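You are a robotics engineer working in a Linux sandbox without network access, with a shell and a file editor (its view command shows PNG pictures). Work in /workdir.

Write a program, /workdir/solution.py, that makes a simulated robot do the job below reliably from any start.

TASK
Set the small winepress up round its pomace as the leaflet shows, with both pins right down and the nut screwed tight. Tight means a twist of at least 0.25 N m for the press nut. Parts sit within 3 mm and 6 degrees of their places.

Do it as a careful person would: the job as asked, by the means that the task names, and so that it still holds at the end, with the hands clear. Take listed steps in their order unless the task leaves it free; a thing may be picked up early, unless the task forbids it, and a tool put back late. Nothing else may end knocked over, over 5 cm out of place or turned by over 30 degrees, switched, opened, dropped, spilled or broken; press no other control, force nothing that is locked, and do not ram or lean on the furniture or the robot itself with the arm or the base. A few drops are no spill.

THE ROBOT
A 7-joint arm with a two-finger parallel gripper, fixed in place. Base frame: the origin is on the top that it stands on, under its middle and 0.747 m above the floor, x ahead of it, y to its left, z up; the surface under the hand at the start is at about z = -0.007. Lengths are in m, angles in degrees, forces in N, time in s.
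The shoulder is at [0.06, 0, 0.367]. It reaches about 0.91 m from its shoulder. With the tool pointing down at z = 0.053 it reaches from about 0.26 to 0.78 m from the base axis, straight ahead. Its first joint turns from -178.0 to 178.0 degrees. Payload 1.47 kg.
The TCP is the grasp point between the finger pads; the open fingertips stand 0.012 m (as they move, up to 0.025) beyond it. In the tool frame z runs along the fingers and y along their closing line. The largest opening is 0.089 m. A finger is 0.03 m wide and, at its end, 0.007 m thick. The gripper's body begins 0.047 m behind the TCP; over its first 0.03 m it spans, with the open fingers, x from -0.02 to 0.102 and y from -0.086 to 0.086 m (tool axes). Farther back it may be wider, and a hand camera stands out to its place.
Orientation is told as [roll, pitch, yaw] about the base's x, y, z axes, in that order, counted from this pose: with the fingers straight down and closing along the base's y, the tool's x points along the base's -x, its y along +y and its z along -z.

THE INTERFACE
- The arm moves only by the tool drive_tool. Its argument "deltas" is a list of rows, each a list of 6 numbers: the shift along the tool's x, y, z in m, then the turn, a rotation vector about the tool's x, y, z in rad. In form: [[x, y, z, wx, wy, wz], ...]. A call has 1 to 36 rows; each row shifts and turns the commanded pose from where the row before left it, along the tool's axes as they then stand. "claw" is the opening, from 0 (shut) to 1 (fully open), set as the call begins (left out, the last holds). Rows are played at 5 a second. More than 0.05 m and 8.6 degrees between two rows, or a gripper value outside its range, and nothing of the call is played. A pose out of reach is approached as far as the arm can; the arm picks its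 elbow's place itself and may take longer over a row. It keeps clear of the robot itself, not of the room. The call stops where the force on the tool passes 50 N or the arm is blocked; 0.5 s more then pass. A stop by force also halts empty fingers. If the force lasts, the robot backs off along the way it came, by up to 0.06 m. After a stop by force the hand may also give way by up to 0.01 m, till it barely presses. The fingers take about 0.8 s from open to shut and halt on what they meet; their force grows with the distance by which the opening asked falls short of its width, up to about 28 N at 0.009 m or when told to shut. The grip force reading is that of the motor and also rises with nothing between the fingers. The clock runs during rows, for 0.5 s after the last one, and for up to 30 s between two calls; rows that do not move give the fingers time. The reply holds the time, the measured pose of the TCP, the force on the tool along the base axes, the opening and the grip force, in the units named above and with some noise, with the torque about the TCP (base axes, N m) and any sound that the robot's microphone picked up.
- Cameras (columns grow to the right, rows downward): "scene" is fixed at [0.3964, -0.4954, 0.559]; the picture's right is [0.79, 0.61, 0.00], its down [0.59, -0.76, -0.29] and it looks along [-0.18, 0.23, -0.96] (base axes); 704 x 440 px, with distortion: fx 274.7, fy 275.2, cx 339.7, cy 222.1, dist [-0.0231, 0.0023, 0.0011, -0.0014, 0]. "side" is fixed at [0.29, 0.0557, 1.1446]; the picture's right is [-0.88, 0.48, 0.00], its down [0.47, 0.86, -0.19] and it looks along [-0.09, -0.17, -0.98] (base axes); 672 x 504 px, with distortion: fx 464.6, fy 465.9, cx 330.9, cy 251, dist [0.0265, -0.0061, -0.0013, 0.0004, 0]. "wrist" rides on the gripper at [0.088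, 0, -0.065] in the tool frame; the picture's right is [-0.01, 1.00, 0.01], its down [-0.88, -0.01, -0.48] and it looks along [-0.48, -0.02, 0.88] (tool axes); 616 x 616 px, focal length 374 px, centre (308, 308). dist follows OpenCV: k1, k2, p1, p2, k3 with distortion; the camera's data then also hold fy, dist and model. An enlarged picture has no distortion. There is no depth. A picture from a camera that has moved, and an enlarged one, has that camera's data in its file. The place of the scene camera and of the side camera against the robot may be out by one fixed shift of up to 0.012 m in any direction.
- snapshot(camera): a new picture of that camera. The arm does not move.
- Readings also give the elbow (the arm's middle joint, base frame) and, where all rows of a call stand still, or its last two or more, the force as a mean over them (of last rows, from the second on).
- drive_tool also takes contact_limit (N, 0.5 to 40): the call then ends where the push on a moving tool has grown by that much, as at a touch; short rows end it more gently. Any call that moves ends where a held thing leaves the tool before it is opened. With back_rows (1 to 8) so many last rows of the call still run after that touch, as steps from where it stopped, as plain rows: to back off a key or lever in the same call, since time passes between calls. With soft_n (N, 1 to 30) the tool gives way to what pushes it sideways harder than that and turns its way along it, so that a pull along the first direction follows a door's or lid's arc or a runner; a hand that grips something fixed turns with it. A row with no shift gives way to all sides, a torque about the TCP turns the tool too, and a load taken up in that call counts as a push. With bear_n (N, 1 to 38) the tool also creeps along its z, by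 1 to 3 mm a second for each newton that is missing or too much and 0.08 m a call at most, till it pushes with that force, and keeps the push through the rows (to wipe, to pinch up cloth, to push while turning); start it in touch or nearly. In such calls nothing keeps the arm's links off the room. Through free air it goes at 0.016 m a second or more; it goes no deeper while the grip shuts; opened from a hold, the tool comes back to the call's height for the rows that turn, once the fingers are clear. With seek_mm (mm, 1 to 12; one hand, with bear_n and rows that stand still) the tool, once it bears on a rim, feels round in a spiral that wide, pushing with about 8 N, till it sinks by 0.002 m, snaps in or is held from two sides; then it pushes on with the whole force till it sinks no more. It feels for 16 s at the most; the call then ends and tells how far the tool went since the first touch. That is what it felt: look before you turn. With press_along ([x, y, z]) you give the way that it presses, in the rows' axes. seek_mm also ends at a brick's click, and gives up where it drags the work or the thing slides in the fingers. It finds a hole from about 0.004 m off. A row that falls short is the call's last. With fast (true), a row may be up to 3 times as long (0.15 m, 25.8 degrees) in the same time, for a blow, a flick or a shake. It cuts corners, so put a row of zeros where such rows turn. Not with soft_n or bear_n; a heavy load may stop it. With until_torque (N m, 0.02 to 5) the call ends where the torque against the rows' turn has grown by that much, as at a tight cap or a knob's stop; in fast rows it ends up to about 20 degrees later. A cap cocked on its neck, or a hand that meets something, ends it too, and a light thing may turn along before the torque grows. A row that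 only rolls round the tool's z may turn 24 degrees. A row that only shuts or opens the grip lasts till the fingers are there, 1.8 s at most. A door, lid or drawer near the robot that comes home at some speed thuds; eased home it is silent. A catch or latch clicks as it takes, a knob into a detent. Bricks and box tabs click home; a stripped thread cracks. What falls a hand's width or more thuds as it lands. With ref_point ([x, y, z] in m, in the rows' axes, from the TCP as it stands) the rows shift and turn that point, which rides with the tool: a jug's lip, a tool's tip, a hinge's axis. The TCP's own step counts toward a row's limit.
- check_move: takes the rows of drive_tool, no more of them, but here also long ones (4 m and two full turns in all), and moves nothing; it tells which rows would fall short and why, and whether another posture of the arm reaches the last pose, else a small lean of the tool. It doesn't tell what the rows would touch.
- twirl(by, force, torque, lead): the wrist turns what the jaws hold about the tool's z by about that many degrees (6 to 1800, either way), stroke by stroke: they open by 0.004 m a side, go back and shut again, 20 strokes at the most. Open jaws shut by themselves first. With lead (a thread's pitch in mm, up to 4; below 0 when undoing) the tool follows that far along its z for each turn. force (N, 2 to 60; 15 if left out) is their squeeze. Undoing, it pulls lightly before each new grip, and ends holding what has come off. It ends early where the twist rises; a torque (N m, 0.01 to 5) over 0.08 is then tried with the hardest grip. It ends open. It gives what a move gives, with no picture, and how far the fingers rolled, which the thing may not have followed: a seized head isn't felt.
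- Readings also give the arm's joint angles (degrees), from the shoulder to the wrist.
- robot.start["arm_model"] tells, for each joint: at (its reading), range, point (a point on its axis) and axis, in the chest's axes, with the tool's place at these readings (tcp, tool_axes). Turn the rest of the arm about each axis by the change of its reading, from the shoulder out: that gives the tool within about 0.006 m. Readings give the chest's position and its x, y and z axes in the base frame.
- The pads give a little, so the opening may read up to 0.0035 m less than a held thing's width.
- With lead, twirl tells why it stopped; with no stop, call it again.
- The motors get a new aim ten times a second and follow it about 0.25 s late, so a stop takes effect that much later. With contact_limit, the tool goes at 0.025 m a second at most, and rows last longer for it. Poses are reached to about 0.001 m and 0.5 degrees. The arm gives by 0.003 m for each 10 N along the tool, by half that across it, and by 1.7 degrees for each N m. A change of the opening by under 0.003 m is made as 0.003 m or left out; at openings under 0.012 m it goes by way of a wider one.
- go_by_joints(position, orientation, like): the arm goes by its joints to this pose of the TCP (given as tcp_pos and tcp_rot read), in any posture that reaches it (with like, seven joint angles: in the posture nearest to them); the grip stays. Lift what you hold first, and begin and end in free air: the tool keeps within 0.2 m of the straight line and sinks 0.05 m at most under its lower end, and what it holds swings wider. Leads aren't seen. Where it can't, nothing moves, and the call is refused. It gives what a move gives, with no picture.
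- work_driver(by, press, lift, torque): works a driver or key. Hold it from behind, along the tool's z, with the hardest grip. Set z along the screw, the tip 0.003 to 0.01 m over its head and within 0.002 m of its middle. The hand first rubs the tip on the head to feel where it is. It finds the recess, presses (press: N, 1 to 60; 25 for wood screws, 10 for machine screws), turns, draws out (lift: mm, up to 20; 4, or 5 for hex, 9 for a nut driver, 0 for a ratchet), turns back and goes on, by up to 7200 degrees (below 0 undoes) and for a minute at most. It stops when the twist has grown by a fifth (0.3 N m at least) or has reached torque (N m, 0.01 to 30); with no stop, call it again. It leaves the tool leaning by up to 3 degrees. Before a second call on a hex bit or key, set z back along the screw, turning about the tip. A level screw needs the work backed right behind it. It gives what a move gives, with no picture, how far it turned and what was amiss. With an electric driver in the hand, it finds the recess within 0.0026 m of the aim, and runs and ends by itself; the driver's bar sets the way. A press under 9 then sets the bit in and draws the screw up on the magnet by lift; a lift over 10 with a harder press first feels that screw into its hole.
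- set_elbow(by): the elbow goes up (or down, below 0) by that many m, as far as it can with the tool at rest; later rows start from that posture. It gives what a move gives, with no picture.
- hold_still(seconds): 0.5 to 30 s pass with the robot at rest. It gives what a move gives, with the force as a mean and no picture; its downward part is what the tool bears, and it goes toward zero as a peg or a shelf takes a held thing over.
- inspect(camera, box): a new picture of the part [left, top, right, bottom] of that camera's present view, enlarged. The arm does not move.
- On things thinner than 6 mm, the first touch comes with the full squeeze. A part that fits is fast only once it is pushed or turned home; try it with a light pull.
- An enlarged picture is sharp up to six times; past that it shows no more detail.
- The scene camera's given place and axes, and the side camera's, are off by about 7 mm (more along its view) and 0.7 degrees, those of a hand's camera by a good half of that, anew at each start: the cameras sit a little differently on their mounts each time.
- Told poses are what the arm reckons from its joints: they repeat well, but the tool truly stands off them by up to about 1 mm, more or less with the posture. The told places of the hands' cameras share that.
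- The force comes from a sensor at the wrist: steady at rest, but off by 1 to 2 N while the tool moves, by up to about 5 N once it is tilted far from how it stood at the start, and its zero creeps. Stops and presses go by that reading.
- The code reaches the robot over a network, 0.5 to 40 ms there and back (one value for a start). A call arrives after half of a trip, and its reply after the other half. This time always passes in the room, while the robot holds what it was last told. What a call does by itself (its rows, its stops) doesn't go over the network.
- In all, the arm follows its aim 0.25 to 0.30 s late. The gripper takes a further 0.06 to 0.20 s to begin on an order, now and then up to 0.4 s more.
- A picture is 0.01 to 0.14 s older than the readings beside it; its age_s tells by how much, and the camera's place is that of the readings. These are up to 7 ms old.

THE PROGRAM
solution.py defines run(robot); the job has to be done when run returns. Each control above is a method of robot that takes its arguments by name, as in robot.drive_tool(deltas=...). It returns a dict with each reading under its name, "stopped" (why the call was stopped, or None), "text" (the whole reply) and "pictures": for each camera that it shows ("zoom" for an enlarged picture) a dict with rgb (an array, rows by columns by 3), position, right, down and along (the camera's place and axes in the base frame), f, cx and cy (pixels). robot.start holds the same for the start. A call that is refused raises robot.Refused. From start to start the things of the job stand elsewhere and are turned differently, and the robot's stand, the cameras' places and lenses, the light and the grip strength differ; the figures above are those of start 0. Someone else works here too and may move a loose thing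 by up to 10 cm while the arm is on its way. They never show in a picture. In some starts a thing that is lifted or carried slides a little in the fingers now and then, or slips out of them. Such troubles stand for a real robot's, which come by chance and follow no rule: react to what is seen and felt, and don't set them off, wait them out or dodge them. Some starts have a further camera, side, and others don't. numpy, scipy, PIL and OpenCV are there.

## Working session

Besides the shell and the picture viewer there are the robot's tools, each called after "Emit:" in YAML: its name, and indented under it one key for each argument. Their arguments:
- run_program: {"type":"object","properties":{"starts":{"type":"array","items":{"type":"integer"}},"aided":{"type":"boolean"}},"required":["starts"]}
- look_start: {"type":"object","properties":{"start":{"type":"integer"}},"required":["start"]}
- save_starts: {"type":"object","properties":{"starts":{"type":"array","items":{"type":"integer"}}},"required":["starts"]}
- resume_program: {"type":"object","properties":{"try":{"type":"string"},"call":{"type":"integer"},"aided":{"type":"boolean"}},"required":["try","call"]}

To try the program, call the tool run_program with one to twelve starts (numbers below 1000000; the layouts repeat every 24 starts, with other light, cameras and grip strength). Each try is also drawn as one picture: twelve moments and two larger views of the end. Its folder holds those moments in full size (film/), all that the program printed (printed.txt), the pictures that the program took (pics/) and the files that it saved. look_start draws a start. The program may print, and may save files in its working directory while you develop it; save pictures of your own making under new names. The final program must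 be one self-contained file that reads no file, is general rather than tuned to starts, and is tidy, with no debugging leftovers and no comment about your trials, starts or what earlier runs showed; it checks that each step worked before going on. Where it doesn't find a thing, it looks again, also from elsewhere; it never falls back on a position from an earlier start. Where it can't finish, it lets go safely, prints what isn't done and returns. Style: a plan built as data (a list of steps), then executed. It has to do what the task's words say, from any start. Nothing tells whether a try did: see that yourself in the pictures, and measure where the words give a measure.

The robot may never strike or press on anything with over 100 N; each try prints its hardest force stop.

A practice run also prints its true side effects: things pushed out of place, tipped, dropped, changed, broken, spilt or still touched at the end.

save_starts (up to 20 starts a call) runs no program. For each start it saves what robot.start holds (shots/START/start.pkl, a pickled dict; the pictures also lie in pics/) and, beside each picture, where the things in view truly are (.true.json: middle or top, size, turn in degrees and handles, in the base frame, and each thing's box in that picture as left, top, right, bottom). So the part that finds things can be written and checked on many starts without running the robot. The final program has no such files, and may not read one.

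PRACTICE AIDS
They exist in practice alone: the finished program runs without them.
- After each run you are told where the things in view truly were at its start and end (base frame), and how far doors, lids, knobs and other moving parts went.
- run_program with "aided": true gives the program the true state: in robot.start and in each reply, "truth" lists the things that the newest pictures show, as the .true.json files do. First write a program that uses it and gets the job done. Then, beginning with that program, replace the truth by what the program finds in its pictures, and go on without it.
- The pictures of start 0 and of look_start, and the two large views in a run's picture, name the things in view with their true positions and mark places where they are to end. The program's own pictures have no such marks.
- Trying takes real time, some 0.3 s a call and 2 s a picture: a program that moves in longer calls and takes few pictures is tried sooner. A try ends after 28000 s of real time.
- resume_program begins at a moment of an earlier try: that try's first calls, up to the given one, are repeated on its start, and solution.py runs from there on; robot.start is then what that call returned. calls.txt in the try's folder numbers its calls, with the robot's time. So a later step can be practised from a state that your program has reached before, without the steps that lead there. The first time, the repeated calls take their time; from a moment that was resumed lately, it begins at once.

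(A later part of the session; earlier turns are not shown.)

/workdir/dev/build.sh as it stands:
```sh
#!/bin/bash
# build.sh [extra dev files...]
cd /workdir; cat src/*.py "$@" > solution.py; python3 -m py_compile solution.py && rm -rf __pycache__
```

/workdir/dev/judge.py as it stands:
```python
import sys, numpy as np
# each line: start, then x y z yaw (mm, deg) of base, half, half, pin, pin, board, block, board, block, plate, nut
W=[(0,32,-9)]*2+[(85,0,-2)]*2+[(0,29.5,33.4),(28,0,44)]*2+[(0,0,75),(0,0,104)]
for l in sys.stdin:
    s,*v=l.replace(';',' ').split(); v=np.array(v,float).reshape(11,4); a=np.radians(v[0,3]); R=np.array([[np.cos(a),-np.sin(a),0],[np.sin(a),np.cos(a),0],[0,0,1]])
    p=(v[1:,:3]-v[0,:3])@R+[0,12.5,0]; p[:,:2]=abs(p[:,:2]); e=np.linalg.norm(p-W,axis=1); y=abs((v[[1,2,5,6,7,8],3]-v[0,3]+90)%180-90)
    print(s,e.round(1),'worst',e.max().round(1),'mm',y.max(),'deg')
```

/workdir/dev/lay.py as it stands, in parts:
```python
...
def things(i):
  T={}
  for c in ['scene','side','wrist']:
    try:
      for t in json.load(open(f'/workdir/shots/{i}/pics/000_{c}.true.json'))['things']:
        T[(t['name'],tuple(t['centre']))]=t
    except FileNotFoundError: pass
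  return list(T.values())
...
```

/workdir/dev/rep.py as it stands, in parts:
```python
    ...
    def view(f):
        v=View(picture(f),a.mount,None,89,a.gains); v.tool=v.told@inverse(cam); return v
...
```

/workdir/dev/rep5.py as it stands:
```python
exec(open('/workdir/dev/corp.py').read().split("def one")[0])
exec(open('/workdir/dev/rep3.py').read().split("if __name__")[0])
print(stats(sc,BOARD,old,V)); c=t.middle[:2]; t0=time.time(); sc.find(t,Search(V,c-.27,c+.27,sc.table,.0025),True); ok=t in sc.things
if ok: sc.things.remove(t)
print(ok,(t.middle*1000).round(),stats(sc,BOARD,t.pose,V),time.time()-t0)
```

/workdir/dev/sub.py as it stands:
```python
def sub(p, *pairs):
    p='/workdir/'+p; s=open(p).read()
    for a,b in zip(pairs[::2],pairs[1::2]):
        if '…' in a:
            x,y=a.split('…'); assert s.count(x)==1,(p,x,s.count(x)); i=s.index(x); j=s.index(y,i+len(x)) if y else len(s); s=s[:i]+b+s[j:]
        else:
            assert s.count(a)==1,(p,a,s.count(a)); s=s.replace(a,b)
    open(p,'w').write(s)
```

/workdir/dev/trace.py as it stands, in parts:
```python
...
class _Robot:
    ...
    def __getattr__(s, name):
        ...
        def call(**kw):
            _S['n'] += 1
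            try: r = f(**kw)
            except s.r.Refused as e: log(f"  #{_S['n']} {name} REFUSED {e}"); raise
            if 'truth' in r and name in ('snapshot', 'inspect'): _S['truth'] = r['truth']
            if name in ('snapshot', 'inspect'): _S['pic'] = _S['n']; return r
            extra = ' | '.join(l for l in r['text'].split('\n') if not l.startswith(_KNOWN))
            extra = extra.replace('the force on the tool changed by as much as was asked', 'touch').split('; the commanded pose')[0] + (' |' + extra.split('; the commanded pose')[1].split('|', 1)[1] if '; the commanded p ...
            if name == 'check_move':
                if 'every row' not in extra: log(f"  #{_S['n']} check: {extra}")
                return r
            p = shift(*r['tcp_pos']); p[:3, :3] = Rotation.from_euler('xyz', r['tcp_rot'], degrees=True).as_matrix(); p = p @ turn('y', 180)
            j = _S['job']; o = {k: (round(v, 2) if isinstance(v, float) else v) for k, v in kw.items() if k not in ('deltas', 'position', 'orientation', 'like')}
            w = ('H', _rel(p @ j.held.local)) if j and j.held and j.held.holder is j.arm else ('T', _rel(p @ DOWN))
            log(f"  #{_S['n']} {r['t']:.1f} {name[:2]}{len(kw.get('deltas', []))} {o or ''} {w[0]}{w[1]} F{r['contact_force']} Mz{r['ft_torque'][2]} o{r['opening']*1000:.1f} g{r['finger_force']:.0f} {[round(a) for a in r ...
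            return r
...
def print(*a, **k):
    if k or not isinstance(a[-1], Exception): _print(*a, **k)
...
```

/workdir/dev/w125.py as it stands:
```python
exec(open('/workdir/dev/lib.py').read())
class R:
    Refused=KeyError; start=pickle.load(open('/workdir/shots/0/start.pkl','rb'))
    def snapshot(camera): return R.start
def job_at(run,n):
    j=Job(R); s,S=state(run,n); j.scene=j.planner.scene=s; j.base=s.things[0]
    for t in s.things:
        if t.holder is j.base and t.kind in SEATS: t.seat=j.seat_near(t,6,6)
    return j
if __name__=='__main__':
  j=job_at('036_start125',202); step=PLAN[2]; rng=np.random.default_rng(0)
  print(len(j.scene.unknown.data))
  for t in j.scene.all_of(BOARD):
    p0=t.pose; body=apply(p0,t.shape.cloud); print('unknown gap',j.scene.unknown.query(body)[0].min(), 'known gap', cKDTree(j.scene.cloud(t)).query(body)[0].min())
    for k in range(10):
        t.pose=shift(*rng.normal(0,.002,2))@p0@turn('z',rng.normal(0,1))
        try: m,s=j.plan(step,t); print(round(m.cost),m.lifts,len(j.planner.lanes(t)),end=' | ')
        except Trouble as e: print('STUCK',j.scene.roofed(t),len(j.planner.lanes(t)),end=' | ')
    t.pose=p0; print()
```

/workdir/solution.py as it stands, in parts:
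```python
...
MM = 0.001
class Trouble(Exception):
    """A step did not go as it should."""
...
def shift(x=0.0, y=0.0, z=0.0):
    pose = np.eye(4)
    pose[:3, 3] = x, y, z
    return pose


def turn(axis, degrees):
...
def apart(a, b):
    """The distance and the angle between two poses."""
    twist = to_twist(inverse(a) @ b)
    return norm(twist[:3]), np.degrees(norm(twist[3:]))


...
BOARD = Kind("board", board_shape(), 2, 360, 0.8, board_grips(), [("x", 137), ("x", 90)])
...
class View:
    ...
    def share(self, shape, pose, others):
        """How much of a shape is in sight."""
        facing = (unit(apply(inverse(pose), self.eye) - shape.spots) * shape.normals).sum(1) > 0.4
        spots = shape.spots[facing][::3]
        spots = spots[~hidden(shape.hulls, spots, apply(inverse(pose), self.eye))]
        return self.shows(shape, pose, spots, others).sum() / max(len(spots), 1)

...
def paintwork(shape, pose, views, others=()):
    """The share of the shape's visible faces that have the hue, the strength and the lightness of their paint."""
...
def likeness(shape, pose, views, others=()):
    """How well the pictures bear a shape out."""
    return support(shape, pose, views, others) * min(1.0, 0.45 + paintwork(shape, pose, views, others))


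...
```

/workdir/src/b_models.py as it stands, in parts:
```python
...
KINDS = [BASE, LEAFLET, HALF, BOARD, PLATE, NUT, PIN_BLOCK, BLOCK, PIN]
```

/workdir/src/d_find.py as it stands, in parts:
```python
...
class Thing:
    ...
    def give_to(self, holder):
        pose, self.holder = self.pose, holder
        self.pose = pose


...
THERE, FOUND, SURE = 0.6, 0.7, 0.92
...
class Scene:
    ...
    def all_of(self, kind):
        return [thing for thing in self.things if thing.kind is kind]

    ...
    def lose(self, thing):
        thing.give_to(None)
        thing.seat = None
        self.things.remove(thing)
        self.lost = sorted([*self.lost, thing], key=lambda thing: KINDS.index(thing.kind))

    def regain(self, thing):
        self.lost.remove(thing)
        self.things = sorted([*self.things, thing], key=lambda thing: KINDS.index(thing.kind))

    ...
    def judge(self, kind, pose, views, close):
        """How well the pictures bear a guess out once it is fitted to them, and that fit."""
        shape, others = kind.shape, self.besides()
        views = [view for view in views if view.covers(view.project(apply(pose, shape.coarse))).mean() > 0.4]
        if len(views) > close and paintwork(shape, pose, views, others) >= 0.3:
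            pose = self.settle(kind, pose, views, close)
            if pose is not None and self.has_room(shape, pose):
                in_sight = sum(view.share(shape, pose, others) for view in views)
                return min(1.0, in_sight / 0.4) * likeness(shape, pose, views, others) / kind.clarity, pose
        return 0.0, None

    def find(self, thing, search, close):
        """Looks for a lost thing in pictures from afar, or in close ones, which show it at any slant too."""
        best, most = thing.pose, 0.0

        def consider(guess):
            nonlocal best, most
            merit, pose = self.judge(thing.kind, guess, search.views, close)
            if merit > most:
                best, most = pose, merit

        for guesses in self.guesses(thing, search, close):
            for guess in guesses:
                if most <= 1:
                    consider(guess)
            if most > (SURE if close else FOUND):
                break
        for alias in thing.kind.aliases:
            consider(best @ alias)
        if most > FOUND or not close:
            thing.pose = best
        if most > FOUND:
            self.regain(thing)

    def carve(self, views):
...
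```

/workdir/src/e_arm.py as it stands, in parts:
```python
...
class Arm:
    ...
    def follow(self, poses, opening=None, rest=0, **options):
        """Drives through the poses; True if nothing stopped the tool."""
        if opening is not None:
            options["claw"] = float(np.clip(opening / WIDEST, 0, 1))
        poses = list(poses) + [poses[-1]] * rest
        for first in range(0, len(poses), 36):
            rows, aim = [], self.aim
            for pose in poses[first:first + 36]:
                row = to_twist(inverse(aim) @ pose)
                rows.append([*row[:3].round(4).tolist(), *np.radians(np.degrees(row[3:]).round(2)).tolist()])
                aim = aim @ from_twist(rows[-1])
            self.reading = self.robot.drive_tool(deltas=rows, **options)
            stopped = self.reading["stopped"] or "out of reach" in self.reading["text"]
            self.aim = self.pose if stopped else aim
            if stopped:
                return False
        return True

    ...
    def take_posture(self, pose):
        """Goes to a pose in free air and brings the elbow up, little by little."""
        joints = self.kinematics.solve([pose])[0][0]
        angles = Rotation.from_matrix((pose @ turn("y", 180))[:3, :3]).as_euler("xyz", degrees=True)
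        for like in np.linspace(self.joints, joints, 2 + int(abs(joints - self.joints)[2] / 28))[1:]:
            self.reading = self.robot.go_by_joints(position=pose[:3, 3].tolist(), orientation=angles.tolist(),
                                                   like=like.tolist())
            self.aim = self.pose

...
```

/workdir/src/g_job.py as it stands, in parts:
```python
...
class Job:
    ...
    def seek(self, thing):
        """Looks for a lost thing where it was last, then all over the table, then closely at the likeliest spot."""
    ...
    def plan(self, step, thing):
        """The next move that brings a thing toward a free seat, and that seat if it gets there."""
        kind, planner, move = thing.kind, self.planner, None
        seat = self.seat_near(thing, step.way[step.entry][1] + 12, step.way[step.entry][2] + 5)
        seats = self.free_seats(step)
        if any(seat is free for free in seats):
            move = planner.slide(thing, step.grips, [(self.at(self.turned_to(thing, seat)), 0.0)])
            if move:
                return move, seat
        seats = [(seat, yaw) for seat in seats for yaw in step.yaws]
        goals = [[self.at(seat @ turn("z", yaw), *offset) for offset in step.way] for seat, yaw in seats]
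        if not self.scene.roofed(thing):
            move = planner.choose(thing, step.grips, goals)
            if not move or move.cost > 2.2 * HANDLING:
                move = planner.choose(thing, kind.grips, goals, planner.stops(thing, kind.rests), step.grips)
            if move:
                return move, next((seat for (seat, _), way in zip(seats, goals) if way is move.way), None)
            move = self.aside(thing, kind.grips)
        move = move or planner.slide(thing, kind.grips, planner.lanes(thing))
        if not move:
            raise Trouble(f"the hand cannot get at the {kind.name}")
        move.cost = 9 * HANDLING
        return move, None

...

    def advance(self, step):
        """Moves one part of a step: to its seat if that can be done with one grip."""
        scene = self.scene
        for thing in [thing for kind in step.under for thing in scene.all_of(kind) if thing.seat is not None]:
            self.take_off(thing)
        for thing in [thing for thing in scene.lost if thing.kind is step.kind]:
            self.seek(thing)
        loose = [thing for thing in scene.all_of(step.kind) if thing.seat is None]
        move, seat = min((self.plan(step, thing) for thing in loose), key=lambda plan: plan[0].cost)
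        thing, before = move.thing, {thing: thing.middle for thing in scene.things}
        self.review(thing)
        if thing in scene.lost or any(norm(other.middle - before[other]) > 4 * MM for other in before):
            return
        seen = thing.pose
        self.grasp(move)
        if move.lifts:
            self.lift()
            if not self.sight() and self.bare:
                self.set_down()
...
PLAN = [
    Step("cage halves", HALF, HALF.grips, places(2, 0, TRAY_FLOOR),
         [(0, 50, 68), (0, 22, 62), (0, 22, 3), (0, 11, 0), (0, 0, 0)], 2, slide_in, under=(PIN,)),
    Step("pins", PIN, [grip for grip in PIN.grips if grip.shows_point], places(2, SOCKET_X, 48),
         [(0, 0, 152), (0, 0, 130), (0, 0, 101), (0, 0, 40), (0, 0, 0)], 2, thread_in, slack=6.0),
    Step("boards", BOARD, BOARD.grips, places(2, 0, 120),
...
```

```bash
cd /workdir && python3 - <<'E'
exec(open('/workdir/dev/sub.py').read())
sub('src/d_find.py', """                in_sight = sum(view.share(shape, pose, others) for view in views)
                return min(1.0, in_sight / 0.4) * likeness(shape, pose, views, others) / kind.clarity, pose
""", """                in_sight = sum(view.share(shape, pose, others) for view in views)
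                painted = paintwork(shape, pose, views, others) if close else 1.0
                trust = min(1.0, in_sight / 0.4, (painted / 0.7) ** 2)
                return trust * likeness(shape, pose, views, others) / kind.clarity, pose
""")
sub('src/d_find.py', """        if most > FOUND or not close:
            thing.pose = best
        if most > FOUND:
            self.regain(thing)
""", """        unmoved = close and np.less(apart(best, thing.pose), (3 * MM, 3)).all()
        found = most > (THERE if unmoved else FOUND)
        if found or not close:
            thing.pose = best
        if found:
            self.regain(thing)
""")
sub('src/g_job.py', """        \"\"\"The next move that brings a thing toward a free seat, and that seat if it gets there.\"\"\"
""", """        \"\"\"The next move that brings a thing toward a free seat, and that seat if it gets there; or None.\"\"\"
""")
sub('src/g_job.py', """        if not move:
            raise Trouble(f"the hand cannot get at the {kind.name}")
        move.cost""", """        if not move:
            return None
        move.cost""")
sub('src/g_job.py', """    def advance(self, step):
""", """    def next_move(self, step):
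        \"\"\"The cheapest of the plans for a step's loose parts; a part that seems out of reach is looked for anew.\"\"\"
        plans = {thing: self.plan(step, thing) for thing in self.scene.all_of(step.kind) if thing.seat is None}
        for thing in [thing for thing in plans if not plans[thing]]:
            self.scene.lose(thing)
            self.seek(thing)
        if not any(plans.values()):
            raise Trouble(f"the hand cannot get at the {step.kind.name}")
        return min(filter(None, plans.values()), key=lambda plan: plan[0].cost)

    def advance(self, step):
""")
sub('src/g_job.py', """        loose = [thing for thing in scene.all_of(step.kind) if thing.seat is None]
        move, seat = min((self.plan(step, thing) for thing in loose), key=lambda plan: plan[0].cost)
        thing, before = move.thing, {thing: thing.middle for thing in scene.things}
""", """        before = {thing: thing.middle for thing in scene.things}
        move, seat = self.next_move(step)
        thing = move.thing
""")
E
dev/build.sh; awk 'length>120' solution.py; (OMP_NUM_THREADS=1 python3 dev/rep5.py &
cat > dev/w126.py <<'E'
exec(open('/workdir/dev/w125.py').read().split("if __name__")[0])
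j=job_at('036_start125',202); t=j.scene.all_of(BOARD)[0]
t.pose=shift(.301,-.061,j.scene.table)@turn('z',154+180)@shift(0,-.0295); m=j.plan(PLAN[2],t); print(m and (m[0].cost,m[0].lifts))
E
OMP_NUM_THREADS=1 python3 dev/w126.py; wait)
```

```text
(np.float64(15.885965606692775), True)
m0.64 p1.00 in0.00 deep-12/-13 n0 t0
True [351. -10.  20.] m0.71 p1.00 in0.00 deep-12/-14 n0 t0 26.50115203857422
```

```bash
cd /workdir && python3 - <<'E'
exec(open('/workdir/dev/sub.py').read())
sub('src/d_find.py', """        thing.give_to(None)
        thing.seat = None
        self.things.remove(thing)
        self.lost = sorted([*self.lost, thing], key=lambda thing: KINDS.index(thing.kind))
""", """        if thing in self.things:
            thing.give_to(None)
            thing.seat = None
            self.things.remove(thing)
            self.lost = sorted([*self.lost, thing], key=lambda thing: KINDS.index(thing.kind))
""")
E
python3 dev/judge.py <<'E'
123 323 -71 101 -100;281 -64 92 -100;342 -75 92 80;297 -153 99 0;326 15 99 0;341 -74 134 80;306 -96 145 -100;283 -65 134 -100;316 -41 145 -101;311 -68 176 0;311 -69 205 0
124 324 -30 102 -80;281 -38 93 -80;342 -27 93 100;297 52 100 0;326 -116 100 0;341 -27 135 100;317 -59 146 101;283 -38 135 -80;308 -4 146 -80;313 -32 177 0;312 -32 206 0
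126 446 -96 106 -48;460 -82 97 132;413 -124 97 -48;493 -166 104 0;379 -40 104 0;415 -123 139 -48;455 -126 150 -48;458 -85 139 132;419 -83 149 -48;436 -103 180 0;436 -104 209 0
127 284 18 101 -68;244 2 92 -68;302 26 92 112;242 93 99 0;304 -65 99 0;246 3 134 -68;263 40 145 -68;301 24 134 113;284 -13 144 -69;273 13 175 0;273 14 204 0
128 290 -138 102 -85;246 -142 93 -84;310 -136 93 95;269 -55 100 0;286 -223 100 0;306 -136 136 95;280 -168 146 95;248 -142 136 -85;275 -113 146 -84;277 -140 177 0;277 -139 206 0
E
head -50 runs/035_start128/calls.txt | sed 's/ s / /; s/drive_tool/d/; s/snapshot/S/; s/go_by_joints/j/' | tr '\n' ';'; dev/build.sh dev/trace.py
```

```text
123 [2.  0.6 1.2 0.6 1.3 0.4 1.9 0.5 0.9 0.4] worst 2.0 mm 1.0 deg
124 [0.9 1.3 0.5 0.5 0.5 0.9 0.9 1.3 1.3 0.4] worst 1.3 mm 1.0 deg
126 [1.1 1.8 1.6 1.5 1.2 0.9 0.8 1.5 1.8 1.3] worst 1.8 mm 0.0 deg
127 [1.4 0.7 1.7 0.6 1.3 1.3 1.4 1.5 1.2 1.3] worst 1.7 mm 1.0 deg
128 [0.4 0.6 1.3 1.3 1.2 1.  0.7 1.8 1.1 0.6] worst 1.8 mm 1.0 deg
1 0.0 S;2 1.4 d;3 4.8 j;4 6.2 j;5 10.2 d;6 10.2 S;7 12.2 d;8 12.2 S;9 14.2 d;10 14.2 S;11 16.1 d;12 16.2 S;13 18.1 d;14 18.1 S;15 20.1 d;16 20.1 S;17 22.3 d;18 22.3 S;19 24.3 d;20 24.3 S;21 32.2 d;22 33.0 d;23 34.0 d;24 37.1 j;25 41.0 d;26 41.0 S;27 42.8 d;28 42.8 S;29 44.6 d;30 44.6 S;31 46.4 d;32 46.4 S;33 48.1 d;34 48.1 S;35 49.9 d;36 50.0 S;37 51.7 d;38 51.7 S;39 53.5 d;40 53.5 S;41 61.5 d;42 62.9 d;43 62.9 S;44 65.8 d;45 65.9 S;46 68.8 d;47 68.8 S;48 71.8 d;49 71.8 S;50 97.0 d;
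```

Emit:
run_program:
  starts: [125,128]
  aided: true

```text
start 125: the program ran to its end; ended at 905 s after 519 calls; force stops 0; side effects: none; picture: runs/039_start125/film.png
truly, at the start (base frame, m): press base middle [0.329, -0.22, 0.108], turned -77.0 degrees; cage half middle [0.389, 0.119, 0.054], turned 2.0 degrees; cage half middle [0.372, -0.474, 0.054], turned -61.0 degrees; locking pin middle [0.213, -0.663, 0.063], turned -82.0 degrees; locking pin middle [0.264, -0.658, 0.063], turned -53.0 degrees; half-moon board middle [0.352, -0.012, 0.021], turned 133.0 degrees; press block middle [0.172, 0.303, 0.016], turned -119.0 degrees; half-moon board middle [0.18, 0.112, 0.021], turned -133.0 degrees; press block middle [0.413, 0.253, 0.016], turned -139.0 degrees; pressure plate middle [0.018, -0.403, 0.013], turned -166.0 degrees; press nut middle [0.178, -0.523, 0.014], turned -120.0 degrees
truly, at the end (base frame, m): press base middle [0.329, -0.22, 0.108], turned -77.0 degrees; cage half middle [0.347, -0.214, 0.099], turned 103.0 degrees; cage half middle [0.286, -0.229, 0.099], turned -76.0 degrees; locking pin middle [0.336, -0.304, 0.106], turned -161.0 degrees; locking pin middle [0.297, -0.139, 0.106], turned 28.0 degrees; half-moon board middle [0.346, -0.217, 0.141], turned 103.0 degrees; press block middle [0.324, -0.251, 0.152], turned 103.0 degrees; half-moon board middle [0.289, -0.23, 0.141], turned -77.0 degrees; press block middle [0.31, -0.195, 0.152], turned -76.0 degrees; pressure plate middle [0.316, -0.223, 0.183], turned -113.0 degrees; press nut middle [0.317, -0.223, 0.212], turned -9.0 degrees
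The press is set up and its nut is tight.

start 128: the program ran to its end; ended at 959 s after 569 calls; force stops 0; side effects: none; picture: runs/039_start128/film.png
truly, at the start (base frame, m): press base middle [0.29, -0.138, 0.102], turned -85.0 degrees; cage half middle [0.449, 0.155, 0.048], turned 5.0 degrees; cage half middle [0.439, -0.447, 0.048], turned -15.0 degrees; locking pin middle [0.389, -0.553, 0.058], turned -93.0 degrees; locking pin middle [0.439, -0.564, 0.058], turned -58.0 degrees; half-moon board middle [0.286, -0.374, 0.016], turned 169.0 degrees; press block middle [0.332, 0.386, 0.01], turned -51.0 degrees; half-moon board middle [0.178, 0.207, 0.016], turned -139.0 degrees; press block middle [0.296, 0.191, 0.01], turned -40.0 degrees; pressure plate middle [0.1, -0.323, 0.007], turned -5.0 degrees; press nut middle [0.239, 0.085, 0.008], turned -111.0 degrees; leaflet middle [0.66, -0.129, 0.126], turned -88.0 degrees
truly, at the end (base frame, m): press base middle [0.29, -0.138, 0.102], turned -85.0 degrees; cage half middle [0.246, -0.142, 0.093], turned -85.0 degrees; cage half middle [0.309, -0.136, 0.093], turned 95.0 degrees; locking pin middle [0.269, -0.055, 0.1], turned 164.0 degrees; locking pin middle [0.285, -0.224, 0.1], turned 44.0 degrees; half-moon board middle [0.307, -0.137, 0.136], turned 95.0 degrees; press block middle [0.28, -0.166, 0.146], turned 96.0 degrees; half-moon board middle [0.248, -0.142, 0.136], turned -84.0 degrees; press block middle [0.275, -0.11, 0.146], turned -85.0 degrees; pressure plate middle [0.278, -0.139, 0.177], turned 89.0 degrees; press nut middle [0.277, -0.139, 0.206], turned 133.0 degrees
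The press is set up and its nut is tight.
```

```bash
cd /workdir && grep -n -B4 -A3 '!!' runs/039_start128/log.txt | cut -c1-260 | head -14;  grep '!!' runs/039_start125/log.txt; grep -m8 -n "" runs/039_start128/log.txt | cut -c1-220; tail -qn1 runs/039_*/log.txt
```

```text
1:recover [] (next call 2)
2:survey [] (next call 2)
3: #2 1.4 dr3 {claw: 1.0} T[43.7 -157.9 480.2 179.9 -0.1 0.0] F[0.1,0.1,-0.1] Mz0.01 o88.8 g0 
4: #3 4.8 go0 T[48.2 -159.9 499.9 -22.1 -24.2 9.9] F[0.4,0.5,-0.2] Mz-0.04 o88.8 g0 [10,-35,-24,127,-21,60,16] 
5: #4 6.2 go0 T[48.1 -160.1 499.8 -22.3 -24.2 10.0] F[0.3,0.2,0.3] Mz-0.01 o88.8 g0 [-22,-32,0,128,0,57,0] 
6: #5 10.2 dr17 T[-420.8 -452.3 500.1 -99.8 4.8 25.3] F[0.0,0.1,0.2] Mz-0.01 o88.8 g0 [-61,-28,-30,121,-21,58,16] 
7: #7 12.2 dr7 T[-206.3 -439.5 499.7 -73.3 -7.3 24.8] F[0.1,0.1,-0.3] Mz-0.01 o88.8 g0 
8: #9 14.3 dr7 T[-22.4 -332.3 499.8 -46.3 -17.8 18.6] F[-0.3,0.0,0.1] Mz0.01 o88.8 g0 
cpu 88 END 1.9 1.1 1.6 1.2 0.9 1.1 1.3 0.7 0.8 0.3
cpu 97 END 0.4 0.5 1.3 0.2 1.1 1.1 1.0 1.2 0.5 0.6
```

```bash
cd /workdir && sed -n '13,18p' runs/039_start128/log.txt | cut -c1-260; ls runs/035_start128 runs/035_start128/film; grep -h "arm was stopped" -B1 runs/0[23]*/log.txt | cut -c1-330 | head -8
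```

```text
 #19 24.5 dr7 T[-323.6 460.1 503.4 87.6 -0.8 -26.0] F[0.5,0.0,-0.2] Mz0.05 o88.8 g0 
 #21 32.7 dr32 T[0.2 0.3 455.6 -167.2 0.2 -0.3] F[0.7,-0.2,0.2] Mz0.01 o88.8 g0 [-26,-43,-4,133,-2,91,138] 
 #22 34.0 dr4 T[-0.4 0.5 335.9 -167.1 0.3 -0.3] F[0.1,-0.2,-0.2] Mz0.01 o88.8 g0 
 #24 37.0 dr12 T[-0.1 0.9 335.6 -77.2 0.1 -0.1] F[0.5,-0.1,0.0] Mz0.0 o88.8 g0 [0,-51,-25,153,-20,76,66] 
 #26 40.0 dr12 T[-0.1 0.8 335.4 12.8 -0.1 -0.1] F[0.0,-0.2,0.1] Mz0.0 o88.8 g0 [23,-63,-40,151,-35,86,-8] 
 #28 43.0 dr12 T[-0.5 0.4 335.3 102.9 0.1 -0.3] F[0.1,-0.2,0.1] Mz0.0 o88.8 g0 [43,-80,-46,148,-47,102,-83] 
runs/035_start128:
calls.txt
film
film.png
pics
printed.txt
solution.py

runs/035_start128/film:
00_0s.png
01_41s.png
02_69s.png
03_131s.png
04_165s.png
05_231s.png
06_291s.png
07_411s.png
08_515s.png
09_709s.png
10_839s.png
11_950s.png
 #21 28.9 dr5 T[0.6 0.0 450.1 -166.5 0.0 -0.1] F[-0.2,-0.1,0.2] Mz-0.01 o89.0 g0 out of reach,approached as far as the arm can: row 1 (row 1: the arm would meet the robots body; short by 0.026 m and 0.0 degrees)
!! survey: the arm was stopped
!! recover: the arm was stopped
```

```bash
cd /workdir && dev/build.sh; awk 'length>120' solution.py | wc -l; grep -c -i "truth\|pickle\|imwrite\|np.save\|trace" solution.py; python3 -m pyflakes solution.py 2>&1 | head -3; cp solution.py dev/final_040.py
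```

```text
0
0
python3.13: No module named pyflakes
```

Emit:
run_program:
  starts: [129,130,131,132,133,134]

```text
start 129: the program ran to its end; ended at 946 s after 565 calls; force stops 0; side effects: none; picture: runs/040_start129/film.png
truly, at the start (base frame, m): press base middle [0.29, -0.355, 0.101], turned -92.0 degrees; cage half middle [0.355, -0.131, 0.047], turned -75.0 degrees; cage half middle [0.425, -0.592, 0.047], turned 84.0 degrees; locking pin middle [0.331, -0.779, 0.057], turned -83.0 degrees; locking pin middle [0.383, -0.779, 0.057], turned -142.0 degrees; half-moon board middle [0.227, -0.155, 0.015], turned -84.0 degrees; press block middle [0.313, 0.082, 0.009], turned -165.0 degrees; half-moon board middle [0.204, 0.013, 0.015], turned -40.0 degrees; press block middle [0.524, 0.124, 0.009], turned -11.0 degrees; pressure plate middle [0.198, -0.524, 0.006], turned -104.0 degrees; press nut middle [0.163, -0.697, 0.007], turned 135.0 degrees
truly, at the end (base frame, m): press base middle [0.29, -0.355, 0.101], turned -92.0 degrees; cage half middle [0.309, -0.356, 0.092], turned 88.0 degrees; cage half middle [0.246, -0.354, 0.092], turned -91.0 degrees; locking pin middle [0.276, -0.44, 0.099], turned 62.0 degrees; locking pin middle [0.28, -0.27, 0.099], turned 29.0 degrees; half-moon board middle [0.307, -0.356, 0.135], turned 88.0 degrees; press block middle [0.28, -0.327, 0.145], turned -92.0 degrees; half-moon board middle [0.249, -0.355, 0.135], turned -91.0 degrees; press block middle [0.277, -0.384, 0.145], turned -92.0 degrees; pressure plate middle [0.278, -0.356, 0.176], turned 160.0 degrees; press nut middle [0.278, -0.355, 0.205], turned -116.0 degrees; leaflet middle [0.605, -0.409, 0.125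], turned -86.0 degrees
Looking again: the fingers do not hold the pin
Looking again: the fingers do not hold the plate
Looking again: the fingers do not hold the nut
The press is set up and its nut is tight.

start 130: the program ran to its end; ended at 902 s after 545 calls; force stops 0; side effects: none; picture: runs/040_start130/film.png
truly, at the start (base frame, m): press base middle [0.442, 0.058, 0.106], turned -27.0 degrees; cage half middle [0.315, 0.279, 0.052], turned 13.0 degrees; cage half middle [0.692, -0.067, 0.052], turned 106.0 degrees; locking pin middle [0.843, -0.169, 0.061], turned -39.0 degrees; locking pin middle [0.844, -0.122, 0.061], turned -2.0 degrees; half-moon board middle [0.197, 0.027, 0.019], turned -52.0 degrees; press block middle [0.178, 0.338, 0.014], turned 163.0 degrees; half-moon board middle [0.027, 0.266, 0.019], turned -140.0 degrees; press block middle [0.153, 0.469, 0.014], turned 44.0 degrees; pressure plate middle [0.53, -0.131, 0.011], turned 128.0 degrees; press nut middle [0.497, -0.299, 0.012], turned 29.0 degrees; leaflet middle [0.629, 0.346, 0.13], turned -41.0 degrees
truly, at the end (base frame, m): press base middle [0.442, 0.058, 0.106], turned -27.0 degrees; cage half middle [0.423, 0.019, 0.097], turned -27.0 degrees; cage half middle [0.452, 0.076, 0.097], turned 154.0 degrees; locking pin middle [0.362, 0.085, 0.104], turned -77.0 degrees; locking pin middle [0.513, 0.009, 0.104], turned 139.0 degrees; half-moon board middle [0.451, 0.073, 0.139], turned 153.0 degrees; press block middle [0.462, 0.035, 0.15], turned 153.0 degrees; half-moon board middle [0.424, 0.021, 0.139], turned -26.0 degrees; press block middle [0.411, 0.061, 0.15], turned 153.0 degrees; pressure plate middle [0.437, 0.048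, 0.181], turned 101.0 degrees; press nut middle [0.437, 0.047, 0.21], turned -49.0 degrees
The press is set up and its nut is tight.

start 131: the program ran to its end; ended at 888 s after 538 calls; force stops 0; side effects: none; picture: runs/040_start131/film.png
truly, at the start (base frame, m): press base middle [0.349, -0.293, 0.099], turned -87.0 degrees; cage half middle [0.496, 0.052, 0.045], turned 26.0 degrees; cage half middle [0.399, -0.552, 0.045], turned -154.0 degrees; locking pin middle [0.336, -0.723, 0.055], turned -74.0 degrees; locking pin middle [0.386, -0.711, 0.055], turned -108.0 degrees; half-moon board middle [0.339, -0.029, 0.013], turned -65.0 degrees; press block middle [0.453, 0.174, 0.007], turned -42.0 degrees; half-moon board middle [0.225, -0.5, 0.013], turned -102.0 degrees; press block middle [0.269, 0.132, 0.007], turned 39.0 degrees; pressure plate middle [0.098, -0.474, 0.004], turned -112.0 degrees; press nut middle [0.118, -0.212, 0.005], turned -106.0 degrees; leaflet middle [0.636, -0.266, 0.123], turned -84.0 degrees; apple juice bottle middle [0.706, 0.193, 0.145], turned -78.0 degrees
truly, at the end (base frame, m): press base middle [0.349, -0.293, 0.099], turned -87.0 degrees; cage half middle [0.305, -0.295, 0.09], turned -87.0 degrees; cage half middle [0.368, -0.293, 0.09], turned 92.0 degrees; locking pin middle [0.34, -0.378, 0.098], turned 49.0 degrees; locking pin middle [0.333, -0.209, 0.098], turned -135.0 degrees; half-moon board middle [0.307, -0.296, 0.133], turned -88.0 degrees; press block middle [0.334, -0.265, 0.143], turned 92.0 degrees; half-moon board middle [0.365, -0.293, 0.133], turned 92.0 degrees; press block middle [0.338, -0.321, 0.143], turned -88.0 degrees; pressure plate middle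 [0.337, -0.293, 0.174], turned 12.0 degrees; press nut middle [0.336, -0.293, 0.203], turned -112.0 degrees
Looking again: the fingers do not hold the nut
The press is set up and its nut is tight.

start 132: the program ran to its end; ended at 843 s after 493 calls; force stops 0; side effects: none; picture: runs/040_start132/film.png
truly, at the start (base frame, m): press base middle [0.336, -0.359, 0.104], turned -84.0 degrees; cage half middle [0.448, 0.01, 0.05], turned -80.0 degrees; cage half middle [0.393, -0.566, 0.05], turned -100.0 degrees; locking pin middle [0.415, -0.723, 0.06], turned -88.0 degrees; locking pin middle [0.467, -0.721, 0.06], turned -39.0 degrees; half-moon board middle [0.214, -0.137, 0.018], turned 156.0 degrees; press block middle [0.366, -0.128, 0.012], turned -92.0 degrees; half-moon board middle [0.183, -0.691, 0.018], turned 150.0 degrees; press block middle [0.295, 0.074, 0.012], turned -5.0 degrees; pressure plate middle [0.096, -0.534, 0.009], turned -112.0 degrees; press nut middle [0.238, 0.019, 0.01], turned 89.0 degrees; leaflet middle [0.6, -0.361, 0.128], turned -85.0 degrees
truly, at the end (base frame, m): press base middle [0.337, -0.36, 0.104], turned -84.0 degrees; cage half middle [0.356, -0.357, 0.095], turned 95.0 degrees; cage half middle [0.293, -0.363, 0.095], turned -85.0 degrees; locking pin middle [0.333, -0.444, 0.103], turned 49.0 degrees; locking pin middle [0.317, -0.275, 0.103], turned -54.0 degrees; half-moon board middle [0.295, -0.363, 0.138], turned -84.0 degrees; press block middle [0.327, -0.389, 0.148], turned -85.0 degrees; half-moon board middle [0.354, -0.359, 0.138], turned 95.0 degrees; press block middle [0.322, -0.333, 0.148], turned 96.0 degrees; pressure plate middle [0.324, -0.361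, 0.179], turned 168.0 degrees; press nut middle [0.324, -0.361, 0.208], turned -107.0 degrees; leaflet middle [0.6, -0.361, 0.128], turned -85.0 degrees
The press is set up and its nut is tight.

start 133: the program ran to its end; ended at 954 s after 586 calls; force stops 0; side effects: none; picture: runs/040_start133/film.png
truly, at the start (base frame, m): press base middle [0.254, -0.118, 0.104], turned -95.0 degrees; cage half middle [0.416, 0.147, 0.05], turned -92.0 degrees; cage half middle [0.388, -0.374, 0.05], turned 87.0 degrees; locking pin middle [0.253, -0.53, 0.06], turned -69.0 degrees; locking pin middle [0.299, -0.51, 0.06], turned -73.0 degrees; half-moon board middle [-0.01, -0.501, 0.018], turned -82.0 degrees; press block middle [0.194, 0.225, 0.012], turned -172.0 degrees; half-moon board middle [0.446, 0.371, 0.018], turned 79.0 degrees; press block middle [0.217, 0.33, 0.012], turned 178.0 degrees; pressure plate middle [0.165, -0.287, 0.009], turned -77.0 degrees; press nut middle [0.221, 0.105, 0.01], turned -23.0 degrees; pin block middle [0.277, -0.52, 0.015], turned 24.0 degrees
truly, at the end (base frame, m): press base middle [0.254, -0.118, 0.104], turned -95.0 degrees; cage half middle [0.21, -0.114, 0.095], turned -95.0 degrees; cage half middle [0.273, -0.12, 0.095], turned 85.0 degrees; locking pin middle [0.234, -0.201, 0.102], turned 37.0 degrees; locking pin middle [0.249, -0.033, 0.102], turned -41.0 degrees; half-moon board middle [0.213, -0.115, 0.138], turned -94.0 degrees; press block middle [0.24, -0.144, 0.148], turned 85.0 degrees; half-moon board middle [0.272, -0.12, 0.138], turned 85.0 degrees; press block middle [0.244, -0.09, 0.148], turned 85.0 degrees; pressure plate middle [0.243, -0.118, 0.179], turned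 86.0 degrees; press nut middle [0.242, -0.117, 0.208], turned -88.0 degrees
The press is set up and its nut is tight.

start 134: the program ran to its end; ended at 889 s after 512 calls; force stops 0; side effects: none; picture: runs/040_start134/film.png
truly, at the start (base frame, m): press base middle [0.316, -0.363, 0.099], turned -93.0 degrees; cage half middle [0.401, -0.043, 0.045], turned 164.0 degrees; cage half middle [0.411, -0.577, 0.045], turned 103.0 degrees; locking pin middle [0.326, -0.796, 0.055], turned -61.0 degrees; locking pin middle [0.372, -0.771, 0.055], turned -22.0 degrees; half-moon board middle [0.09, -0.231, 0.013], turned -52.0 degrees; press block middle [0.511, 0.06, 0.007], turned -43.0 degrees; half-moon board middle [0.308, 0.189, 0.013], turned 120.0 degrees; press block middle [0.326, 0.058, 0.007], turned -82.0 degrees; pressure plate middle [0.237, -0.606, 0.004], turned 92.0 degrees; press nut middle [0.075, -0.626, 0.005], turned -90.0 degrees
truly, at the end (base frame, m): press base middle [0.316, -0.363, 0.099], turned -93.0 degrees; cage half middle [0.334, -0.365, 0.09], turned 87.0 degrees; cage half middle [0.272, -0.362, 0.09], turned -93.0 degrees; locking pin middle [0.307, -0.279, 0.098], turned -122.0 degrees; locking pin middle [0.299, -0.449, 0.098], turned 83.0 degrees; half-moon board middle [0.333, -0.364, 0.133], turned 87.0 degrees; press block middle [0.302, -0.391, 0.143], turned 87.0 degrees; half-moon board middle [0.274, -0.362, 0.133], turned -94.0 degrees; press block middle [0.304, -0.334, 0.143], turned 88.0 degrees; pressure plate middle [0.304, -0.362, 0.174], turned -1.0 degrees; press nut middle [0.303, -0.363, 0.203], turned 65.0 degrees; leaflet middle [0.614, -0.353, 0.123], turned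 -95.0 degrees
The press is set up and its nut is tight.
```

```bash
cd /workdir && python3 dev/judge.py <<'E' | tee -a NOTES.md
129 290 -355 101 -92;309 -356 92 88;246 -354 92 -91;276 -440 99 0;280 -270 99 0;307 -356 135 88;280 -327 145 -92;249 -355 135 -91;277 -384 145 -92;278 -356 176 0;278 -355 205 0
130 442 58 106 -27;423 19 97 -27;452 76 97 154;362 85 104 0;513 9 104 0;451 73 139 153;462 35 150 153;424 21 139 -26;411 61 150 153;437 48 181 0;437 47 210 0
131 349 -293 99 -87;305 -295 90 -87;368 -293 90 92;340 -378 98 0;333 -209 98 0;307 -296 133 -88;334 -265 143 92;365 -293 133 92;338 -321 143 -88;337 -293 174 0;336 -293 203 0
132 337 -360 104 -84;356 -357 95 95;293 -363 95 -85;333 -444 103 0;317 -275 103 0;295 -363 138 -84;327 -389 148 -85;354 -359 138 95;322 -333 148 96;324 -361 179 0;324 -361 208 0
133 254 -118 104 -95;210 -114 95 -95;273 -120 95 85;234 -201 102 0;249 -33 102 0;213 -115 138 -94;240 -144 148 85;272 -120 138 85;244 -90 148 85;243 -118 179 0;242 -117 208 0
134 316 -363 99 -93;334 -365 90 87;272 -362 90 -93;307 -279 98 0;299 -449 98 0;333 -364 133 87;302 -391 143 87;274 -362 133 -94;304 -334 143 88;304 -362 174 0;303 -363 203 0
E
```

```text
129 [0.6 0.7 1.5 0.6 0.7 1.6 1.9 1.5 1.5 0.7] worst 1.9 mm 1.0 deg
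130 [1.4 1.3 1.5 1.2 1.4 1.1 1.2 1.5 1.3 0.7] worst 1.5 mm 1.0 deg
131 [0.5 1.1 1.5 1.4 1.  1.3 1.5 0.6 0.8 0.8] worst 1.5 mm 1.0 deg
132 [1.  1.7 2.1 2.4 1.5 0.5 1.  0.6 0.6 0.6] worst 2.4 mm 1.0 deg
133 [0.4 0.5 0.6 0.8 1.2 1.2 1.3 1.  1.8 0.5] worst 1.8 mm 1.0 deg
134 [1.8 1.4 2.1 2.  0.6 0.7 1.3 1.1 0.6 0.8] worst 2.1 mm 1.0 deg
```

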